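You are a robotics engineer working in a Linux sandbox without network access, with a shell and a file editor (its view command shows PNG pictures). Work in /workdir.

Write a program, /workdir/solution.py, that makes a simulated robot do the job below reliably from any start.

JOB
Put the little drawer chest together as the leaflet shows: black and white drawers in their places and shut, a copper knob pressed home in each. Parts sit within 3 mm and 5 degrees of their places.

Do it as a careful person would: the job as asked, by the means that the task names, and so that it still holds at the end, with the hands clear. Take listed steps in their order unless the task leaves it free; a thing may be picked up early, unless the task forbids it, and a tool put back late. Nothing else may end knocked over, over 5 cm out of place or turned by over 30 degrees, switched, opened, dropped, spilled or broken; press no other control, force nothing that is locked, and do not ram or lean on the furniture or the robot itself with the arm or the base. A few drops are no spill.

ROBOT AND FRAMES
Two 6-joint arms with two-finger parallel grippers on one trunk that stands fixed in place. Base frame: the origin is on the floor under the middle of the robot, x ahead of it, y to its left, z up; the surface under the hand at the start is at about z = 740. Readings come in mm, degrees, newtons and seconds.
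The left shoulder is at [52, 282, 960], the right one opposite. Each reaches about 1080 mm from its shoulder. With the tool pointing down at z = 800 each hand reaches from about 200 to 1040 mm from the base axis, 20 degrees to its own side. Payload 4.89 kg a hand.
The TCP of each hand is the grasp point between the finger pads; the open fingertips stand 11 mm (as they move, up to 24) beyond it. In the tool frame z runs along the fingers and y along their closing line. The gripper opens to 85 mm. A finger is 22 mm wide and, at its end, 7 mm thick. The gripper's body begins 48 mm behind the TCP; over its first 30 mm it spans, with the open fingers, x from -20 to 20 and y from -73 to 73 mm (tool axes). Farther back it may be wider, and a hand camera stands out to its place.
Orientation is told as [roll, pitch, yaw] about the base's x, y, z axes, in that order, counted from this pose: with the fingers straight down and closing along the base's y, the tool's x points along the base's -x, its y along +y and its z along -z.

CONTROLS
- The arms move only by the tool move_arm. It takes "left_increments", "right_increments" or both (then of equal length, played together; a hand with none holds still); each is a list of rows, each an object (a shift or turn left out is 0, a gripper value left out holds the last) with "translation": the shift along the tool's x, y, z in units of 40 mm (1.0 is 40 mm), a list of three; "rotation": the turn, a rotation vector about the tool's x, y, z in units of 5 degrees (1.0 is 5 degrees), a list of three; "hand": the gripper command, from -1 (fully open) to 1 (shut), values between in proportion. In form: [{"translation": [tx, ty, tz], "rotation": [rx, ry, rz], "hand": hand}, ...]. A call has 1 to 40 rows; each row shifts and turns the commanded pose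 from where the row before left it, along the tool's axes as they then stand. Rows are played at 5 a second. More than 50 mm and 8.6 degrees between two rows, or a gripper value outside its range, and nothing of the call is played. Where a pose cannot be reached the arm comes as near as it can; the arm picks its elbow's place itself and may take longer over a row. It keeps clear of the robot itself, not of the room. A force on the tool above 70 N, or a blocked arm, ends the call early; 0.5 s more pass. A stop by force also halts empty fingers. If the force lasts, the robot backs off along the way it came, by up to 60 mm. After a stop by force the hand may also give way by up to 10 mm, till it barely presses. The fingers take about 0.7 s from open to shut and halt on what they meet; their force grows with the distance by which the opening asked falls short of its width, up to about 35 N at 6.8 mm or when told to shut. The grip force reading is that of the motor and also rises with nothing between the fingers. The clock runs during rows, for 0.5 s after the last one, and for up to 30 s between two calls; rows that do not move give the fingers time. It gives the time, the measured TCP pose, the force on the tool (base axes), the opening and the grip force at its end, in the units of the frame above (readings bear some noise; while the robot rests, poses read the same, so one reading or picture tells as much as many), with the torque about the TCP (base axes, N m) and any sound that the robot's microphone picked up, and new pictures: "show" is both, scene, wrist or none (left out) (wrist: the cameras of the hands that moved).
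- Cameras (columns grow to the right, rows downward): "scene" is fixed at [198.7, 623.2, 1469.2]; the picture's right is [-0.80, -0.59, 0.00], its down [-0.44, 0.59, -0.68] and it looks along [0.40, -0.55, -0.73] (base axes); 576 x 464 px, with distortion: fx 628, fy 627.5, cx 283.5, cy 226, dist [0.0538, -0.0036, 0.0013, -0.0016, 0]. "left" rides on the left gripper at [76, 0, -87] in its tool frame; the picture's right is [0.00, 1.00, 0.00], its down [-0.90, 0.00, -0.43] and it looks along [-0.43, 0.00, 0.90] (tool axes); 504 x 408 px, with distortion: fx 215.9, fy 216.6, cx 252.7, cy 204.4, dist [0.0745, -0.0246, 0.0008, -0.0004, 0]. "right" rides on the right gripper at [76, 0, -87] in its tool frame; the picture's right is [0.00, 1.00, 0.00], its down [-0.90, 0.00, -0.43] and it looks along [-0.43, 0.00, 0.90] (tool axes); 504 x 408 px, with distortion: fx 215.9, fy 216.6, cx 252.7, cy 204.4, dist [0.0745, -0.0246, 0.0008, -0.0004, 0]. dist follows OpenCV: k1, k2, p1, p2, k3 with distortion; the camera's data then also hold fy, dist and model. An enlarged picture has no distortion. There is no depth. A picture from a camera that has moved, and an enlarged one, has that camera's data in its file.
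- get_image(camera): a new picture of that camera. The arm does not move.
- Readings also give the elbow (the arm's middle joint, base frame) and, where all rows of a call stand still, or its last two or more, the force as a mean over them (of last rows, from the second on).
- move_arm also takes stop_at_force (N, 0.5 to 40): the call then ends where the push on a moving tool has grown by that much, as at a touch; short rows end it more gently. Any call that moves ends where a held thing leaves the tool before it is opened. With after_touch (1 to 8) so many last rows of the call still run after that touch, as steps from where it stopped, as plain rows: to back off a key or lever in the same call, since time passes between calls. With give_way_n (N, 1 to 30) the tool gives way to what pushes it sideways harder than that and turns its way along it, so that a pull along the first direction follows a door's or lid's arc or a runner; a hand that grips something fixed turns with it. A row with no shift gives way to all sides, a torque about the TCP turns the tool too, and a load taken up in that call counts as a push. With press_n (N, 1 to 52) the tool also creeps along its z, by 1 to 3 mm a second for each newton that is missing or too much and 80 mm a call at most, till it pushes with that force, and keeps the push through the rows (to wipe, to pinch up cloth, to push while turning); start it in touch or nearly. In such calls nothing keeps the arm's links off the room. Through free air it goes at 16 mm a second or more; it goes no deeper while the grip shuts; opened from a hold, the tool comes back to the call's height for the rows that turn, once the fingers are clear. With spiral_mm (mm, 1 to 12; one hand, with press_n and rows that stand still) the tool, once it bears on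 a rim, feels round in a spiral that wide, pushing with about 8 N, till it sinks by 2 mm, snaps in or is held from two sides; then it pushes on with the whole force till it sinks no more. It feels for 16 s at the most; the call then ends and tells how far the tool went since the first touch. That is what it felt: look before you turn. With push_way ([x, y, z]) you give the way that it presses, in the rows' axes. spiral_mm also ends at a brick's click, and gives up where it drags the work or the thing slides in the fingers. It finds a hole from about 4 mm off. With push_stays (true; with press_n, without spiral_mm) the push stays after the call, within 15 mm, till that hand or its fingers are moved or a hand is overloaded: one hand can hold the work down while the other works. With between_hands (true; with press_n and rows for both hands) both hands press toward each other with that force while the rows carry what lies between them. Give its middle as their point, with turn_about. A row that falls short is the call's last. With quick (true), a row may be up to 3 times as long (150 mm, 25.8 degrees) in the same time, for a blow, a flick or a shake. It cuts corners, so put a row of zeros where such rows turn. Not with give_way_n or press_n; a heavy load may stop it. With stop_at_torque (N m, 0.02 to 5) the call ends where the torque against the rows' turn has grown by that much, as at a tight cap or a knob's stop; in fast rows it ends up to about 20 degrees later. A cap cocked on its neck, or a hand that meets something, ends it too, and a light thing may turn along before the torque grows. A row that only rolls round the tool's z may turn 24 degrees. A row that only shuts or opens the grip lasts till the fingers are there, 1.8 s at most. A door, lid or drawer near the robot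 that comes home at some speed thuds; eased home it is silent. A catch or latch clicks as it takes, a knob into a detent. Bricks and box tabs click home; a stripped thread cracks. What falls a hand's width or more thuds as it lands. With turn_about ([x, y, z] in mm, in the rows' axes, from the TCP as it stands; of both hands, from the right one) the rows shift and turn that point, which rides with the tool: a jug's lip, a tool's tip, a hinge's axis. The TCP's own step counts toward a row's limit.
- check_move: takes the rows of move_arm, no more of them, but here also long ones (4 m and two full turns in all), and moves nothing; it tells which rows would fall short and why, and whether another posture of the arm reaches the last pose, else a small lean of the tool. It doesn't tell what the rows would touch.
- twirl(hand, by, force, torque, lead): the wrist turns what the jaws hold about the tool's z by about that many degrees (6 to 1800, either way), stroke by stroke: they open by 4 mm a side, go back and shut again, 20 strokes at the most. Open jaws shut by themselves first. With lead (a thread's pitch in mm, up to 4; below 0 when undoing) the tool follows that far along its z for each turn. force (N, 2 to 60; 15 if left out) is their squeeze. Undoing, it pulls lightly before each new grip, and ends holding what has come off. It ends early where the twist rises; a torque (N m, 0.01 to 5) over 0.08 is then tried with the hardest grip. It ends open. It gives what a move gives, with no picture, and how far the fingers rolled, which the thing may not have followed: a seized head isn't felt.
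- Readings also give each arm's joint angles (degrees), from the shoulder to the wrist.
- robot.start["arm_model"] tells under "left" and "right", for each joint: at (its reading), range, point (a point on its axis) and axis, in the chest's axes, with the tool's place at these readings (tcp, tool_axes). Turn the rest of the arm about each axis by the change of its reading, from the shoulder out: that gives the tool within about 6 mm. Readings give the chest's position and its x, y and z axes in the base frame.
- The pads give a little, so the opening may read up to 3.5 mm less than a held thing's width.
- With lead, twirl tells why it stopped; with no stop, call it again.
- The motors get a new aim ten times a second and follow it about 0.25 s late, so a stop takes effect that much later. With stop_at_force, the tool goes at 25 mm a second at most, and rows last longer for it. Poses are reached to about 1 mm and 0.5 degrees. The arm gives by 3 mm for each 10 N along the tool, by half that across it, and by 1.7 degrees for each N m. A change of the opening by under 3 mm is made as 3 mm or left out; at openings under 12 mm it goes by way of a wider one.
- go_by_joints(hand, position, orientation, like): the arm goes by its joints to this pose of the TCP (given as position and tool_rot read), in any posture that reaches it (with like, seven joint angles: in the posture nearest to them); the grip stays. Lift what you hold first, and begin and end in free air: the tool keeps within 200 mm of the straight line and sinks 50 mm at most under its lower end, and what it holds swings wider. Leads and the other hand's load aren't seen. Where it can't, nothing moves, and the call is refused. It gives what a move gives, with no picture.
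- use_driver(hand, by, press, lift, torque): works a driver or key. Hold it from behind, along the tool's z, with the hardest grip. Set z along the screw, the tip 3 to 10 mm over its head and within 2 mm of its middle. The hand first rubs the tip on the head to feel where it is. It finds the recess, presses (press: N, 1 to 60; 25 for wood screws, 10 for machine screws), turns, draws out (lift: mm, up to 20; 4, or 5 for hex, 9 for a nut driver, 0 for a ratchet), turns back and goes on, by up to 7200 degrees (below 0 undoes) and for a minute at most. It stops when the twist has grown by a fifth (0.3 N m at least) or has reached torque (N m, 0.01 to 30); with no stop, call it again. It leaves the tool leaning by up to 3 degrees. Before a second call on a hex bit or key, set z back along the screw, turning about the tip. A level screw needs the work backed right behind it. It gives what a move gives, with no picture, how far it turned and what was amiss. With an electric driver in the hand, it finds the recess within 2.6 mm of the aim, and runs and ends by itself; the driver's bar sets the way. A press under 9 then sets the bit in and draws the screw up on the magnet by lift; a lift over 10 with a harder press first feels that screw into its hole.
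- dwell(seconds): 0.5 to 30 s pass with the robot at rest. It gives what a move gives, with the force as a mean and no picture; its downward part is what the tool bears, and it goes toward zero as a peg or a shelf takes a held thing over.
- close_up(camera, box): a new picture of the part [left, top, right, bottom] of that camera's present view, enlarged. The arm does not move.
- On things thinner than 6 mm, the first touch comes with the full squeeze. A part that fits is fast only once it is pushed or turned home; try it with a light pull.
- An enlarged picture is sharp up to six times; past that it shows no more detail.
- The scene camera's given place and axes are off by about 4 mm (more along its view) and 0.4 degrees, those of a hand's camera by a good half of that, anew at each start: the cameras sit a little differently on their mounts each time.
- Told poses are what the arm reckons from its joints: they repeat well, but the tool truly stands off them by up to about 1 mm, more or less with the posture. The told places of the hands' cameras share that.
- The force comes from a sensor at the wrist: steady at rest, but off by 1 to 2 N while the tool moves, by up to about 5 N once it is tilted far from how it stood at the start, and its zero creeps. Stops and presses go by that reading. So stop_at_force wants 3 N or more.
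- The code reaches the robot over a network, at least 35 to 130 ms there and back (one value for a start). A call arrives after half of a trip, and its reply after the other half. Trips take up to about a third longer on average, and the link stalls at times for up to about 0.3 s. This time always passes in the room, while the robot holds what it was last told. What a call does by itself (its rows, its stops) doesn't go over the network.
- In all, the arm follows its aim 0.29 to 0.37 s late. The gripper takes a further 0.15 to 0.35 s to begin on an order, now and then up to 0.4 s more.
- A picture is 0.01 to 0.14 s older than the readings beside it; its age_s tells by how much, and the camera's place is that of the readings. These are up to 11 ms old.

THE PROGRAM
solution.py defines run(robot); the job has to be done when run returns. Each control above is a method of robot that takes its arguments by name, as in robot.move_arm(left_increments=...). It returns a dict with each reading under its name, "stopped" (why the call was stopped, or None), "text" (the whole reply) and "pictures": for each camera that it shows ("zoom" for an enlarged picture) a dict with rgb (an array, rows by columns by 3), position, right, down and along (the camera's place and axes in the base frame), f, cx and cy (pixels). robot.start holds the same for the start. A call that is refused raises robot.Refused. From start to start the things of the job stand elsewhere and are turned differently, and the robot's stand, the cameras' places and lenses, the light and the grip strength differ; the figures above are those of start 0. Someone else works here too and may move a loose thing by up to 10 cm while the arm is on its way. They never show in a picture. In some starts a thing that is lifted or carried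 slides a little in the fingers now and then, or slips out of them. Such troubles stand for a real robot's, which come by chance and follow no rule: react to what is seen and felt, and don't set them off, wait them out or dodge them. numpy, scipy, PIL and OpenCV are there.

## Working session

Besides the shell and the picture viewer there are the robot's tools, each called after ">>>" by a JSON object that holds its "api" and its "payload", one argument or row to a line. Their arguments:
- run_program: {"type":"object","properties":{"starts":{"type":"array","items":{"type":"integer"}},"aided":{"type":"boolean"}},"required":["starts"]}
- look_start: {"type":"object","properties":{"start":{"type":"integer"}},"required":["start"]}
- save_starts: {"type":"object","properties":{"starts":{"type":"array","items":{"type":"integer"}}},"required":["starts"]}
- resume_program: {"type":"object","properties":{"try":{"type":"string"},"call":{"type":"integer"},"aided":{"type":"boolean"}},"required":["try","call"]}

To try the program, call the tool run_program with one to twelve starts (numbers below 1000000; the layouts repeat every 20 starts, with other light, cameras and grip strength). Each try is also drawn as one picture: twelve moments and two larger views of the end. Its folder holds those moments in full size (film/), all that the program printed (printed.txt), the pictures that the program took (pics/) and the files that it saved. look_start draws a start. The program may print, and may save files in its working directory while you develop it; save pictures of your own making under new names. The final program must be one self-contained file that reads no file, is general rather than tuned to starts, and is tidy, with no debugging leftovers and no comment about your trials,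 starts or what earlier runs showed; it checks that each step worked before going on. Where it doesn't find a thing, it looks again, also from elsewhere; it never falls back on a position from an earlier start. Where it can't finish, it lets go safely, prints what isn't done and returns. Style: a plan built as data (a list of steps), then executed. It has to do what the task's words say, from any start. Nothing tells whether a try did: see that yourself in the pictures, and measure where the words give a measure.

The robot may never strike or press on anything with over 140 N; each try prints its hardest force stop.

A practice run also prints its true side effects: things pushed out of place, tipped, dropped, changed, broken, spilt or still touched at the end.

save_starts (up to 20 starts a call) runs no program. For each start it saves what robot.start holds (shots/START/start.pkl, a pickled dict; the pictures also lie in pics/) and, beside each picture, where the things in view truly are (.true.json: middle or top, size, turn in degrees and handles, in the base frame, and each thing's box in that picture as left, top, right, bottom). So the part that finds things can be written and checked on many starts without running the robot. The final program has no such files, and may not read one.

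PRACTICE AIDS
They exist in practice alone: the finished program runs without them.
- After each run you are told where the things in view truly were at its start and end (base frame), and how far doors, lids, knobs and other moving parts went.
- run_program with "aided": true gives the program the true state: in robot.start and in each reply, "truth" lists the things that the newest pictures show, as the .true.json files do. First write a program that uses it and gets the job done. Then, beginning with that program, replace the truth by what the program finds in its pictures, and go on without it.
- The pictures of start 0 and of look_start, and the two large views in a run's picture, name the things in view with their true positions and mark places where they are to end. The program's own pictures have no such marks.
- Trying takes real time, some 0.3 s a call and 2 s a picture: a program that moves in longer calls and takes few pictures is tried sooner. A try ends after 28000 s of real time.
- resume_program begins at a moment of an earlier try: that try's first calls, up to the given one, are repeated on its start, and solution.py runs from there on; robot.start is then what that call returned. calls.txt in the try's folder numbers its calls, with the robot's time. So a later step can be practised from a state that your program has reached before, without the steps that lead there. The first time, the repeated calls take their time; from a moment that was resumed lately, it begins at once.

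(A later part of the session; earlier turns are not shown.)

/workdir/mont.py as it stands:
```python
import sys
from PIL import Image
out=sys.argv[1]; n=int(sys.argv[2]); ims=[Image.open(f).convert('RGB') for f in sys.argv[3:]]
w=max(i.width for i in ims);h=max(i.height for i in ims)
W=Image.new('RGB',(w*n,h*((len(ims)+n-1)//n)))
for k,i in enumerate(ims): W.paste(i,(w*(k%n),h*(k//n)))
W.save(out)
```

>>> {"api": "run_program", "payload": {
  "starts": [60,61,62,63,67,68,69,71,76,77,78,79]
}}

```text
start 60: the program ran to its end; ended at 943 s after 512 calls; force stops 0; side effects: none; picture: runs/038_start60/film.png
truly, at the start (base frame, mm): chest frame middle [468.0, 79.0, 798.0], turned 97.0 degrees; black mini drawer middle [674.0, 332.0, 762.0], turned -85.0 degrees; white mini drawer middle [525.0, 273.0, 762.0], turned -94.0 degrees; white mini drawer middle [492.0, -56.0, 762.0], turned -66.0 degrees; black mini drawer middle [562.0, -186.0, 762.0], turned -80.0 degrees; copper knob middle [596.0, 47.0, 750.0], turned 173.0 degrees; copper knob middle [594.0, -107.0, 750.0], turned -146.0 degrees; copper knob middle [691.0, 163.0, 750.0], turned -15.0 degrees; copper knob middle [603.0, 104.0, 750.0], turned -36.0 degrees; knob block middle [690.0, -150.0, 748.0], turned -90.0 degrees; steel ball middle [702.0, -451.0, 762.0], turned 90.0 degrees
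truly, at the end (base frame, mm): chest frame middle [514.0, 69.0, 798.0], turned -87.0 degrees; black mini drawer middle [511.0, 38.0, 828.0], turned -87.0 degrees; white mini drawer middle [508.0, 100.0, 828.0], turned -87.0 degrees; white mini drawer middle [510.0, 38.0, 782.0], turned -87.0 degrees; black mini drawer middle [507.0, 100.0, 782.0], turned -87.0 degrees; copper knob middle [455.0, 98.0, 781.0], turned 140.0 degrees; copper knob middle [455.0, 97.0, 827.0], turned 94.0 degrees; copper knob middle [457.0, 36.0, 781.0], turned 106.0 degrees; copper knob middle [458.0, 36.0, 827.0], turned -88.0 degrees; ball cage middle [560.0, -510.0, 752.0], turned -80.0 degrees; turntable base middle [570.0, -760.0, 778.0], turned -90.0 degrees
put in the top right drawer: the drawer has slid in the fingers
The chest is put together.

start 61: the program ran to its end; ended at 964 s after 508 calls; force stops 0; side effects: none; picture: runs/038_start61/film.png
truly, at the start (base frame, mm): chest frame middle [554.0, 46.0, 798.0], turned 58.0 degrees; black mini drawer middle [438.0, 297.0, 762.0], turned -52.0 degrees; white mini drawer middle [609.0, 215.0, 762.0], turned -112.0 degrees; white mini drawer middle [525.0, -106.0, 762.0], turned -96.0 degrees; black mini drawer middle [473.0, -227.0, 762.0], turned -97.0 degrees; copper knob middle [747.0, 150.0, 750.0], turned 143.0 degrees; copper knob middle [543.0, -321.0, 750.0], turned -179.0 degrees; copper knob middle [715.0, -22.0, 750.0], turned -83.0 degrees; copper knob middle [748.0, -131.0, 750.0], turned -173.0 degrees; drawer chest leaflet middle [894.0, 30.0, 873.0], turned -90.0 degrees; knob block middle [690.0, -200.0, 748.0], turned -90.0 degrees
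truly, at the end (base frame, mm): chest frame middle [583.0, 53.0, 798.0], turned -89.0 degrees; black mini drawer middle [577.0, 84.0, 782.0], turned -89.0 degrees; white mini drawer middle [578.0, 22.0, 782.0], turned -88.0 degrees; white mini drawer middle [577.0, 83.0, 828.0], turned -88.0 degrees; black mini drawer middle [579.0, 22.0, 828.0], turned -89.0 degrees; copper knob middle [526.0, 20.0, 781.0], turned -90.0 degrees; copper knob middle [526.0, 20.0, 827.0], turned -89.0 degrees; copper knob middle [524.0, 83.0, 781.0], turned -125.0 degrees; copper knob middle [524.0, 82.0, 827.0], turned 93.0 degrees; ball cage middle [560.0, -560.0, 752.0], turned -80.0 degrees
put in the bottom right drawer: the drawer is not where it was expected
The chest is put together.

start 62: the program ran to its end; ended at 1248 s after 617 calls; force stops 0; side effects: none; picture: runs/038_start62/film.png
truly, at the start (base frame, mm): chest frame middle [679.0, 195.0, 798.0], turned 158.0 degrees; black mini drawer middle [534.0, 479.0, 762.0], turned -119.0 degrees; white mini drawer middle [679.0, 342.0, 762.0], turned -90.0 degrees; white mini drawer middle [617.0, 41.0, 762.0], turned -107.0 degrees; black mini drawer middle [618.0, -84.0, 762.0], turned -133.0 degrees; copper knob middle [534.0, 119.0, 750.0], turned 70.0 degrees; copper knob middle [497.0, 234.0, 750.0], turned 54.0 degrees; copper knob middle [768.0, 76.0, 750.0], turned -150.0 degrees; copper knob middle [809.0, 198.0, 750.0], turned 98.0 degrees
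truly, at the end (base frame, mm): chest frame middle [657.0, 193.0, 798.0], turned -90.0 degrees; black mini drawer middle [652.0, 162.0, 828.0], turned -90.0 degrees; white mini drawer middle [652.0, 224.0, 828.0], turned -90.0 degrees; white mini drawer middle [651.0, 161.0, 782.0], turned -90.0 degrees; black mini drawer middle [652.0, 223.0, 782.0], turned -90.0 degrees; copper knob middle [599.0, 162.0, 781.0], turned 90.0 degrees; copper knob middle [599.0, 223.0, 781.0], turned 91.0 degrees; copper knob middle [599.0, 224.0, 827.0], turned 93.0 degrees; copper knob middle [599.0, 162.0, 827.0], turned 92.0 degrees; turntable base middle [620.0, -660.0, 778.0], turned -90.0 degrees
put in the bottom right knob: the knob slipped out of the right hand
The chest is put together.

start 63: the program ran to its end; ended at 936 s after 495 calls; force stops 0; side effects: none; picture: runs/038_start63/film.png
truly, at the start (base frame, mm): chest frame middle [655.0, 74.0, 798.0], turned 20.0 degrees; black mini drawer middle [597.0, 336.0, 762.0], turned -59.0 degrees; white mini drawer middle [669.0, 227.0, 762.0], turned -89.0 degrees; white mini drawer middle [508.0, -9.0, 762.0], turned -85.0 degrees; black mini drawer middle [627.0, -195.0, 762.0], turned -103.0 degrees; copper knob middle [671.0, -414.0, 750.0], turned -38.0 degrees; copper knob middle [540.0, -141.0, 750.0], turned -132.0 degrees; copper knob middle [802.0, -59.0, 750.0], turned 157.0 degrees; copper knob middle [449.0, -129.0, 750.0], turned 15.0 degrees; knob block middle [740.0, -200.0, 748.0], turned -90.0 degrees
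truly, at the end (base frame, mm): chest frame middle [638.0, 111.0, 798.0], turned -91.0 degrees; black mini drawer middle [634.0, 143.0, 782.0], turned -91.0 degrees; white mini drawer middle [634.0, 142.0, 828.0], turned -91.0 degrees; white mini drawer middle [633.0, 80.0, 782.0], turned -91.0 degrees; black mini drawer middle [633.0, 80.0, 828.0], turned -91.0 degrees; copper knob middle [581.0, 142.0, 827.0], turned 101.0 degrees; copper knob middle [580.0, 81.0, 781.0], turned 92.0 degrees; copper knob middle [581.0, 81.0, 827.0], turned -91.0 degrees; copper knob middle [581.0, 143.0, 781.0], turned 93.0 degrees; ball cage middle [610.0, -560.0, 752.0], turned -80.0 degrees
put in the bottom right drawer: the drawer is not where it was expected
The chest is put together.

start 67: the program ran to its end; ended at 1424 s after 733 calls; force stops 0; side effects: none; picture: runs/038_start67/film.png
truly, at the start (base frame, mm): chest frame middle [776.0, 164.0, 798.0], turned 138.0 degrees; black mini drawer middle [587.0, 472.0, 762.0], turned -49.0 degrees; white mini drawer middle [777.0, 319.0, 762.0], turned -60.0 degrees; white mini drawer middle [660.0, 7.0, 762.0], turned -87.0 degrees; black mini drawer middle [699.0, -89.0, 762.0], turned -89.0 degrees; copper knob middle [662.0, 115.0, 750.0], turned -1.0 degrees; copper knob middle [604.0, -172.0, 750.0], turned 149.0 degrees; copper knob middle [840.0, -90.0, 750.0], turned 75.0 degrees; copper knob middle [485.0, 63.0, 750.0], turned 65.0 degrees; ball cage middle [660.0, -410.0, 752.0], turned -80.0 degrees; steel ball middle [802.0, -351.0, 762.0], turned 90.0 degrees; steel ball middle [802.0, -397.0, 762.0], turned 90.0 degrees; steel ball middle [848.0, -351.0, 762.0], turned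 90.0 degrees; steel ball middle [802.0, -443.0, 762.0], turned 90.0 degrees; steel ball middle [848.0, -397.0, 762.0], turned 90.0 degrees; drawer chest leaflet middle [993.0, 215.0, 873.0], turned -91.0 degrees
truly, at the end (base frame, mm): chest frame middle [659.0, 172.0, 798.0], turned -91.0 degrees; black mini drawer middle [654.0, 142.0, 828.0], turned -91.0 degrees; white mini drawer middle [655.0, 202.0, 828.0], turned -90.0 degrees; white mini drawer middle [654.0, 141.0, 782.0], turned -91.0 degrees; black mini drawer middle [654.0, 204.0, 782.0], turned -90.0 degrees; copper knob middle [601.0, 142.0, 781.0], turned 89.0 degrees; copper knob middle [602.0, 203.0, 827.0], turned 94.0 degrees; copper knob middle [601.0, 142.0, 827.0], turned -92.0 degrees; copper knob middle [602.0, 204.0, 781.0], turned 95.0 degrees
stand the chest facing the robot: the knob is not where it was expected
put in the bottom left drawer: the drawer has slid in the fingers
put in the top right drawer: the drawer slipped out of the right hand
put in the bottom right knob: the knob slipped out of the right hand
The chest is put together.

start 68: the program ran to its end; ended at 993 s after 499 calls; force stops 0; side effects: none; picture: runs/038_start68/film.png
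truly, at the start (base frame, mm): chest frame middle [530.0, 92.0, 798.0], turned 121.0 degrees; black mini drawer middle [717.0, 373.0, 762.0], turned -67.0 degrees; white mini drawer middle [601.0, 250.0, 762.0], turned -102.0 degrees; white mini drawer middle [675.0, -2.0, 762.0], turned -90.0 degrees; black mini drawer middle [610.0, -103.0, 762.0], turned -131.0 degrees; copper knob middle [784.0, 202.0, 750.0], turned -157.0 degrees; copper knob middle [657.0, 108.0, 750.0], turned 13.0 degrees; copper knob middle [778.0, 14.0, 750.0], turned -153.0 degrees; copper knob middle [624.0, -264.0, 750.0], turned 139.0 degrees; knob block middle [740.0, -150.0, 748.0], turned -90.0 degrees; steel ball middle [752.0, -451.0, 762.0], turned 90.0 degrees; steel ball middle [798.0, -451.0, 762.0], turned 90.0 degrees; steel ball middle [752.0, -497.0, 762.0], turned 90.0 degrees; ball cage middle [610.0, -510.0, 752.0], turned -80.0 degrees; steel ball middle [798.0, -497.0, 762.0], turned 90.0 degrees; steel ball middle [752.0, -543.0, 762.0], turned 90.0 degrees
truly, at the end (base frame, mm): chest frame middle [535.0, 92.0, 798.0], turned -91.0 degrees; black mini drawer middle [529.0, 62.0, 828.0], turned -91.0 degrees; white mini drawer middle [528.0, 61.0, 782.0], turned -92.0 degrees; white mini drawer middle [531.0, 124.0, 828.0], turned -91.0 degrees; black mini drawer middle [530.0, 124.0, 782.0], turned -91.0 degrees; copper knob middle [476.0, 63.0, 827.0], turned 84.0 degrees; copper knob middle [476.0, 64.0, 781.0], turned -94.0 degrees; copper knob middle [478.0, 125.0, 827.0], turned -93.0 degrees; copper knob middle [477.0, 125.0, 781.0], turned 173.0 degrees; ball cage middle [610.0, -510.0, 752.0], turned -80.0 degrees
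The chest is put together.

start 69: the program ran to its end; ended at 929 s after 475 calls; force stops 0; side effects: none; picture: runs/038_start69/film.png
truly, at the start (base frame, mm): chest frame middle [688.0, 121.0, 798.0], turned 91.0 degrees; black mini drawer middle [472.0, 312.0, 762.0], turned -74.0 degrees; white mini drawer middle [462.0, 158.0, 762.0], turned -72.0 degrees; white mini drawer middle [592.0, -152.0, 762.0], turned -89.0 degrees; black mini drawer middle [466.0, -164.0, 762.0], turned -84.0 degrees; copper knob middle [552.0, 29.0, 750.0], turned -58.0 degrees; copper knob middle [751.0, -62.0, 750.0], turned -38.0 degrees; copper knob middle [639.0, -22.0, 750.0], turned -174.0 degrees; copper knob middle [466.0, -52.0, 750.0], turned 107.0 degrees; knob block middle [690.0, -200.0, 748.0], turned -90.0 degrees
truly, at the end (base frame, mm): chest frame middle [657.0, 151.0, 798.0], turned -90.0 degrees; black mini drawer middle [651.0, 182.0, 782.0], turned -90.0 degrees; white mini drawer middle [652.0, 119.0, 782.0], turned -90.0 degrees; white mini drawer middle [653.0, 182.0, 828.0], turned -90.0 degrees; black mini drawer middle [653.0, 119.0, 828.0], turned -90.0 degrees; copper knob middle [599.0, 119.0, 781.0], turned -165.0 degrees; copper knob middle [600.0, 119.0, 827.0], turned 116.0 degrees; copper knob middle [599.0, 182.0, 781.0], turned 107.0 degrees; copper knob middle [600.0, 182.0, 827.0], turned 98.0 degrees; ball cage middle [560.0, -560.0, 752.0], turned -80.0 degrees; turntable base middle [570.0, -810.0, 778.0], turned -90.0 degrees
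put in the bottom right drawer: the drawer is not where it was expected
The chest is put together.

start 71: the program ran to its end; ended at 937 s after 491 calls; force stops 0; side effects: none; picture: runs/038_start71/film.png
truly, at the start (base frame, mm): chest frame middle [618.0, 79.0, 798.0], turned 127.0 degrees; black mini drawer middle [565.0, 371.0, 762.0], turned -123.0 degrees; white mini drawer middle [475.0, 238.0, 762.0], turned -98.0 degrees; white mini drawer middle [557.0, -68.0, 762.0], turned -90.0 degrees; black mini drawer middle [432.0, -111.0, 762.0], turned -92.0 degrees; copper knob middle [461.0, 78.0, 750.0], turned -153.0 degrees; copper knob middle [787.0, -251.0, 750.0], turned -37.0 degrees; copper knob middle [745.0, 1.0, 750.0], turned 47.0 degrees; copper knob middle [692.0, 204.0, 750.0], turned -134.0 degrees; knob block middle [690.0, -150.0, 748.0], turned -90.0 degrees; drawer chest leaflet middle [889.0, 90.0, 873.0], turned -90.0 degrees; steel ball middle [702.0, -451.0, 762.0], turned 90.0 degrees; ball cage middle [560.0, -510.0, 752.0], turned -80.0 degrees; steel ball middle [748.0, -451.0, 762.0], turned 90.0 degrees; steel ball middle [702.0, -497.0, 762.0], turned 90.0 degrees
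truly, at the end (base frame, mm): chest frame middle [634.0, 90.0, 798.0], turned -90.0 degrees; black mini drawer middle [629.0, 59.0, 828.0], turned -90.0 degrees; white mini drawer middle [629.0, 59.0, 782.0], turned -91.0 degrees; white mini drawer middle [629.0, 122.0, 828.0], turned -90.0 degrees; black mini drawer middle [629.0, 121.0, 782.0], turned -90.0 degrees; copper knob middle [576.0, 121.0, 781.0], turned -90.0 degrees; copper knob middle [576.0, 60.0, 781.0], turned -139.0 degrees; copper knob middle [577.0, 59.0, 827.0], turned -91.0 degrees; copper knob middle [577.0, 122.0, 827.0], turned 91.0 degrees; ball cage middle [560.0, -510.0, 752.0], turned -80.0 degrees; turntable base middle [570.0, -760.0, 778.0], turned -90.0 degrees
stand the chest facing the robot: the knob is not where it was expected
The chest is put together.

start 76: the program ran to its end; ended at 2613 s after 1204 calls; force stops 0; side effects: none; picture: runs/038_start76/film.png
truly, at the start (base frame, mm): chest frame middle [684.0, 211.0, 798.0], turned -81.0 degrees; black mini drawer middle [675.0, 376.0, 762.0], turned -112.0 degrees; white mini drawer middle [550.0, 235.0, 762.0], turned -119.0 degrees; white mini drawer middle [573.0, -96.0, 762.0], turned -96.0 degrees; black mini drawer middle [545.0, -211.0, 762.0], turned -112.0 degrees; copper knob middle [410.0, -34.0, 750.0], turned -169.0 degrees; copper knob middle [536.0, 18.0, 750.0], turned 166.0 degrees; copper knob middle [643.0, 8.0, 750.0], turned -57.0 degrees; copper knob middle [574.0, 85.0, 750.0], turned -81.0 degrees; knob block middle [690.0, -150.0, 748.0], turned -90.0 degrees; drawer chest leaflet middle [880.0, 64.0, 873.0], turned -86.0 degrees
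truly, at the end (base frame, mm): chest frame middle [633.0, 190.0, 798.0], turned -89.0 degrees; black mini drawer middle [629.0, 160.0, 828.0], turned -89.0 degrees; white mini drawer middle [629.0, 159.0, 782.0], turned -89.0 degrees; white mini drawer middle [628.0, 221.0, 828.0], turned -89.0 degrees; copper knob middle [575.0, 220.0, 781.0], turned -176.0 degrees; copper knob middle [531.0, 151.0, 755.0], turned 164.0 degrees; copper knob middle [576.0, 220.0, 827.0], turned -90.0 degrees; knob block middle [690.0, -150.0, 748.0], turned -90.0 degrees; drawer chest leaflet middle [880.0, 64.0, 873.0], turned -86.0 degrees; ball cage middle [560.0, -510.0, 752.0], turned -80.0 degrees; turntable base middle [570.0, -760.0, 778.0], turned -90.0 degrees
put in the top right knob: the knob is not where it was expected
stand the chest facing the robot: the knob is not where it was expected
stand the chest facing the robot: the knob is not where it was expected
stand the chest facing the robot: the knob is not where it was expected
stand the chest facing the robot: the knob is not where it was expected
stand the chest facing the robot: the knob is not where it was expected
stand the chest facing the robot: the knob is not where it was expected
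stand the chest facing the robot: the knob is not where it was expected
stand the chest facing the robot: the knob is not where it was expected
stand the chest facing the robot: the knob is not where it was expected
stand the chest facing the robot: the knob is not where it was expected
stand the chest facing the robot: the knob is not where it was expected
DEBUG STOP

start 77: the program ran to its end; ended at 863 s after 458 calls; force stops 0; side effects: none; picture: runs/038_start77/film.png
truly, at the start (base frame, mm): chest frame middle [674.0, 208.0, 798.0], turned -87.0 degrees; black mini drawer middle [561.0, 486.0, 762.0], turned -123.0 degrees; white mini drawer middle [639.0, 362.0, 762.0], turned -96.0 degrees; white mini drawer middle [632.0, 20.0, 762.0], turned -88.0 degrees; black mini drawer middle [480.0, -29.0, 762.0], turned -101.0 degrees; copper knob middle [581.0, 93.0, 750.0], turned 58.0 degrees; copper knob middle [440.0, 231.0, 750.0], turned 25.0 degrees; copper knob middle [476.0, -120.0, 750.0], turned 40.0 degrees; copper knob middle [649.0, 97.0, 750.0], turned -147.0 degrees; knob block middle [740.0, -50.0, 748.0], turned -90.0 degrees
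truly, at the end (base frame, mm): chest frame middle [650.0, 190.0, 798.0], turned -89.0 degrees; black mini drawer middle [645.0, 159.0, 828.0], turned -89.0 degrees; white mini drawer middle [645.0, 221.0, 828.0], turned -90.0 degrees; white mini drawer middle [645.0, 159.0, 782.0], turned -90.0 degrees; black mini drawer middle [644.0, 221.0, 782.0], turned -90.0 degrees; copper knob middle [591.0, 221.0, 781.0], turned 77.0 degrees; copper knob middle [592.0, 158.0, 781.0], turned 81.0 degrees; copper knob middle [592.0, 159.0, 827.0], turned 54.0 degrees; copper knob middle [592.0, 220.0, 827.0], turned -91.0 degrees; turntable base middle [620.0, -660.0, 778.0], turned -90.0 degrees
The chest is put together.

start 78: the program ran to its end; ended at 1108 s after 562 calls; force stops 0; side effects: none; picture: runs/038_start78/film.png
truly, at the start (base frame, mm): chest frame middle [732.0, 203.0, 798.0], turned 98.0 degrees; black mini drawer middle [489.0, 320.0, 762.0], turned -92.0 degrees; white mini drawer middle [541.0, 196.0, 762.0], turned -80.0 degrees; white mini drawer middle [526.0, 92.0, 762.0], turned -71.0 degrees; black mini drawer middle [561.0, -42.0, 762.0], turned -78.0 degrees; copper knob middle [624.0, 153.0, 750.0], turned 96.0 degrees; copper knob middle [727.0, 92.0, 750.0], turned -110.0 degrees; copper knob middle [646.0, 46.0, 750.0], turned -139.0 degrees; copper knob middle [613.0, -179.0, 750.0], turned 19.0 degrees; knob block middle [740.0, -100.0, 748.0], turned -90.0 degrees; steel ball middle [752.0, -401.0, 762.0], turned 90.0 degrees; steel ball middle [798.0, -401.0, 762.0], turned 90.0 degrees; steel ball middle [752.0, -447.0, 762.0], turned 90.0 degrees; ball cage middle [610.0, -460.0, 752.0], turned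 -80.0 degrees; steel ball middle [798.0, -447.0, 762.0], turned 90.0 degrees; steel ball middle [752.0, -493.0, 762.0], turned 90.0 degrees
truly, at the end (base frame, mm): chest frame middle [654.0, 191.0, 798.0], turned -89.0 degrees; black mini drawer middle [649.0, 222.0, 782.0], turned -89.0 degrees; white mini drawer middle [649.0, 221.0, 828.0], turned -89.0 degrees; white mini drawer middle [650.0, 159.0, 782.0], turned -89.0 degrees; black mini drawer middle [650.0, 160.0, 828.0], turned -89.0 degrees; copper knob middle [596.0, 221.0, 781.0], turned 89.0 degrees; copper knob middle [597.0, 159.0, 827.0], turned 95.0 degrees; copper knob middle [596.0, 221.0, 827.0], turned -92.0 degrees; copper knob middle [597.0, 159.0, 781.0], turned 61.0 degrees; turntable base middle [620.0, -710.0, 778.0], turned -90.0 degrees; ball cage middle [610.0, -460.0, 752.0], turned -80.0 degrees
put in the top right knob: the knob is not where it was expected
The chest is put together.

start 79: the program ran to its end; ended at 1097 s after 539 calls; force stops 0; side effects: none; picture: runs/038_start79/film.png
truly, at the start (base frame, mm): chest frame middle [571.0, 98.0, 798.0], turned -77.0 degrees; black mini drawer middle [547.0, 349.0, 762.0], turned -69.0 degrees; white mini drawer middle [453.0, 224.0, 762.0], turned -95.0 degrees; white mini drawer middle [497.0, -90.0, 762.0], turned -90.0 degrees; black mini drawer middle [568.0, -203.0, 762.0], turned -84.0 degrees; copper knob middle [722.0, -18.0, 750.0], turned 60.0 degrees; copper knob middle [746.0, -151.0, 750.0], turned 67.0 degrees; copper knob middle [469.0, 114.0, 750.0], turned -120.0 degrees; copper knob middle [681.0, 164.0, 750.0], turned -18.0 degrees; steel ball middle [702.0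, -451.0, 762.0], turned 90.0 degrees; steel ball middle [748.0, -451.0, 762.0], turned 90.0 degrees; knob block middle [690.0, -150.0, 748.0], turned -90.0 degrees; steel ball middle [702.0, -497.0, 762.0], turned 90.0 degrees; steel ball middle [748.0, -497.0, 762.0], turned 90.0 degrees; steel ball middle [702.0, -543.0, 762.0], turned 90.0 degrees; ball board middle [725.0, -520.0, 746.0], turned -90.0 degrees
truly, at the end (base frame, mm): chest frame middle [607.0, 92.0, 798.0], turned -88.0 degrees; black mini drawer middle [600.0, 123.0, 782.0], turned -88.0 degrees; white mini drawer middle [602.0, 61.0, 782.0], turned -88.0 degrees; white mini drawer middle [601.0, 122.0, 828.0], turned -88.0 degrees; black mini drawer middle [603.0, 61.0, 828.0], turned -88.0 degrees; copper knob middle [550.0, 60.0, 827.0], turned 90.0 degrees; copper knob middle [550.0, 60.0, 781.0], turned 131.0 degrees; copper knob middle [548.0, 121.0, 781.0], turned 93.0 degrees; copper knob middle [548.0, 120.0, 827.0], turned -88.0 degrees; ball cage middle [560.0, -510.0, 752.0], turned -80.0 degrees; turntable base middle [570.0, -760.0, 778.0], turned -90.0 degrees
put in the bottom right knob: the knob slipped out of the right hand
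put in the top left knob: the knob slipped out of the right hand
The chest is put together.
```

```bash
cd /workdir; n=$(grep -n "insert_knob top right" runs/038_start76/log.txt | head -1 | cut -d: -f1); tail -n +$n runs/038_start76/log.txt | sed 's/  */ /g' | cut -c1-210 | head -60
```

```text
[405] insert_knob top right t 808.3
[405] relocate t 808.3
[405] pick_up right knob[644. 6.] [-7.5 0. 16.4 0. 0. 0. ] t 808.3
[409] fit knob 0.77 [645.1 6.1 748.7 0. -0. -56.7] d [ 0.2 1.3 -1.3 -0. 0.6] 
[411] mv r {'stop_at_force': 7} [640.2 13.3 764.6] [ 0.1 0. -56.9] F [-0.2 0.1 -0.1] T [ 0. -2. 1.] gap 28.3 []
[412] fit knob 0.82 [644.6 6.6 750.1 -0. -0. -56.8] d [-0.7 -0.1 0.1 -0. -0.1] 
[415] fit knob HELD 0.73 [644.4 7. 762.8 0.1 -0.3 -56.8] d [-0.4 -0. 0.8 -0.3 0.1] 
[415] put_down right [655. 15.9 750. 0. 0. 0. ] t 828.1
[417] fit knob HELD 0.76 [654.1 17.3 761.8 0.1 0.1 0.1] d [-0.2 0. 0.3 -0. -0.1] 
[419] mv r {'stop_at_force': 4} [648.7 15.5 764.7] [0.1 0.3 0.1] F [-0.5 -0.5 0.7] T [ 9. -7. -1.] gap 19.5 ["stopped in row 6 (right hand): the force on the tool changed by as much as was asked; the commanded 
[423] fit knob 0.75 [655.8 14.1 750. 0. -0. 0.2] d [ 0.6 -2. 0. -0. 0.1] 
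[423] state [(-1.2, -0.0, 1), (-0.0, -0.0, 1), (-0.6, 0.0, 1), (-0.7, None, 0)]
[423] insert_knob top right t 841.5
[427] fit chest 0.84 [633. 190.6 741.6 -0. -0. 0.6] d [ 0.2 -0.2 1.6 -0. -0.1] 
[428] fit drawer 0.86 [629.3 160.3 807.4 -0.1 -0.2 0.7] d 
[428] pick_up right knob[656. 14.] [-16. 0. 18.7 0. -20. 0. ] t 848.7
[432] fit knob 0.83 [655.4 14. 750.2 -0. -0. 0.1] d [-0.4 -0.1 0.2 -0. -0.1] 
[434] mv r {'stop_at_force': 7} [640.3 13.9 768.5] [ -0.1 -20.1 -0.3] F [-0.3 -0.4 0.2] T [ 7. -3. 1.] gap 29.1 []
[435] fit knob 0.88 [655.2 14.3 750.4 0. -0. 0.1] d [-0.2 0.3 0.4 -0. 0. ] 
[438] fit knob HELD 0.78 [655.2 14.2 762.4 -0. 0.1 -0.2] d [ 0. -0.1 -0. 0.1 0.1] 
[440] fit knob HELD 0.19 [529.7 158.4 824.9 -0. -2.8 0.7] d [-1.1 -1.5 -4. -3. 0. ] 
[440] TROUBLE in insert_knob the knob is not where it was expected
[440] PRINT put in the top right knob: the knob is not where it was expected
[440] empty_hands t 871.2
[441] fit knob HELD 0.20 [530.1 158.1 824.7 -0. -3. 0.8] d [-0.7 -1.7 -4.2 -3.3 0.1] 
[442] mv r {'stop_at_force': 4} [515.5 158.6 780.5] [ -0.1 -19.9 0.6] F [-0.2 -0.5 0.4] T [12. -8. 4.] gap 14.3 ["stopped in row 36 (right hand): the force on the tool changed by as much as was asked; the comma
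[444] lift_hands t 882.5
[449] survey t 897.7
[452] fit chest 0.74 [ 631.8 189.7 741.9 -0. 0. -179.6] d 
[453] fit knob 0.30 [533.6 144. 749.9 0. 0. -68.3] d 
[456] fit knob 0.28 [ 528.9 146.2 750. 0. 0. -116.3] d 
[457] fit knob 0.07 [877.2 647.9 749.9 0. -0. 20.4] d 
[462] fit block 0.88 [ 689.6 -152. 741.6 -0. 0. 90. ] d 
[463] fit knob 0.26 [534.6 156.8 750. -0. 0. 66.6] d 
[467] fit knob 0.26 [ 765.9 -473. 750. 0. 0. -60.9] d 
[470] fit knob 0.21 [ 761.9 -460.8 749.8 0. -0. -44.2] d 
[473] fit knob 0.38 [531. 154.9 750. -0. 0. 106.2] d 
[474] fit knob 0.20 [ 709.2 -455.1 750.1 0. -0. 66.2] d 
[475] fit knob 0.25 [ 754.1 -454.8 750. 0. -0. 98.8] d 
[478] fit knob 0.36 [533.3 155.5 750. -0. 0. 72.9] d 
[479] fit knob 0.34 [ 765.4 -472.6 749.9 -0. 0. -83.3] d 
[483] fit knob 0.25 [537.7 149.6 749.9 -0. -0. -3.5] d 
[490] fit knob 0.30 [540.5 145.3 750.1 0. 0. -26.1] d 
[494] fit knob 0.34 [ 764.4 -465.2 749.8 0. -0. -56.3] d 
[495] fit knob 0.28 [ 757.4 -434. 750. 0. -0. 171.2] d 
[498] fit knob 0.28 [ 712.1 -466.9 749.9 0. -0. -63.7] d 
[499] fit knob 0.28 [ 751.8 -500.2 750.1 0. 0. 91.1] d 
[504] fit knob 0.54 [534.3 155.2 750. -0. 0. 56.5] d 
[504] scene [('block', '', [690.0, -152.0, 90.0]), ('knob', '', [534.0, 155.0, 56.0]), ('chest', '', [632.0, 190.0, 0.0]), ('drawer', 'black', [628.0, 221.0, 0.0]), ('knob', '', [575.0, 220.0, -0.0]), ('drawer'
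[504] find_front t 1020.2
[507] fit chest 0.86 [633.3 189.4 741.1 -0. -0. 0.6] d [ 1.4 -0.3 1.1 -0. 0.2] 
[507] relocate t 1032.8
[507] pick_up left knob[534. 155.] [-17.9 0. 18.8 0. -25. 0. ] t 1032.8
[511] fit knob 0.40 [533.9 156.1 749.9 0. -0. 61.8] d [ 0.6 0.8 -0.1 -0. 5.3] 
[513] mv l {'stop_at_force': 7} [526. 140.5 768.5] [ 0. -25. 61.6] F [ 2.1 0.5 -0.5] T [-4. 26. 8.] gap 28.9 []
[514] fit knob 0.29 [536.1 159.3 747. 0. -0. 58.2] d [ 3.8 -0.4 -3. -0. -3.5] 
[514] TROUBLE in pick_up the knob is not where it was expected
[514] TROUBLE in relocate the knob is not where it was expected
[514] PRINT stand the chest facing the robot: the knob is not where it was expected
[514] lift_hands t 1049.3
```

```bash
cd /workdir && cd runs/038_start76 && python ../../mont.py ../../v/m.png 3 f0438_knob.jpg f0440_knob.jpg f0453_knob.jpg f0473_knob.jpg f0504_knob.jpg f0514_knob.jpg; cd ../..; grep -h -B1 "knob slipped\|knob has slid" runs/03[1348]_start*/log.txt | grep "mv \|fit " | sed 's/  */ /g' | cut -c1-130
```

```text
[510] mv r {} [542.6 239.8 781.8] [ -0.1 -20.2 1.2] F [ 0.3 -0.5 0. ] T [ 7. 2. -2.] gap 0.0 ['stopped in row 21 (right hand): the
[487] mv l {} [683.4 248.1 782.4] [-0.1 29. -0.6] F [-2.4 0. -1.9] T [ 1. -21. -1.] gap 0.0 ['stopped in row 8 (left hand): the he
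[386] mv l {} [418.3 149. 824.2] [ 0.1 -25. -30.9] F [ 2.1 -0.1 -1.5] T [-3. 20. -6.] gap 0.0 ['stopped in row 7 (left hand): the 
[405] mv r {} [508.6 -80. 797.7] [ -0.2 -20.1 -0.8] F [2.2 0.1 0.2] T [ 0. 30. -3.] gap 0.0 ['stopped in row 17 (right hand): the 
[455] fit knob HELD 0.76 [467.1 13. 782.9 -0.1 0.3 1.5] d [-0.5 0.1 0.1 0.2 0.1] 
[376] mv r {} [537. 103.7 829.1] [ 0.1 -20.2 -1.4] F [-2. 0.8 0.9] T [-13. -30. -2.] gap 0.0 ['stopped in row 26 (right hand): the
[376] mv r {} [530.3 159.4 798.3] [ -0.1 -19.5 0.1] F [ 0.5 0.1 -0.3] T [1. 9. 5.] gap 0.0 ['stopped in row 13 (right hand): the h
[514] mv r {} [534.1 226.3 781.1] [ 0.2 -20. -0.5] F [ 0.5 -0.8 -1. ] T [13. 1. 0.] gap 0.0 ['stopped in row 10 (right hand): the 
[289] mv r {} [645.1 -24.5 781.3] [ -0.1 -19.7 59.8] F [-0.4 -0.8 0. ] T [11. -4. 1.] gap 0.0 ['stopped in row 6 (right hand): the
[401] mv r {} [500.9 162.6 780.7] [ 0.3 -20.5 -0.4] F [-0.8 -0.9 0.7] T [10. -7. 3.] gap 0.0 ['stopped in row 15 (right hand): the
```

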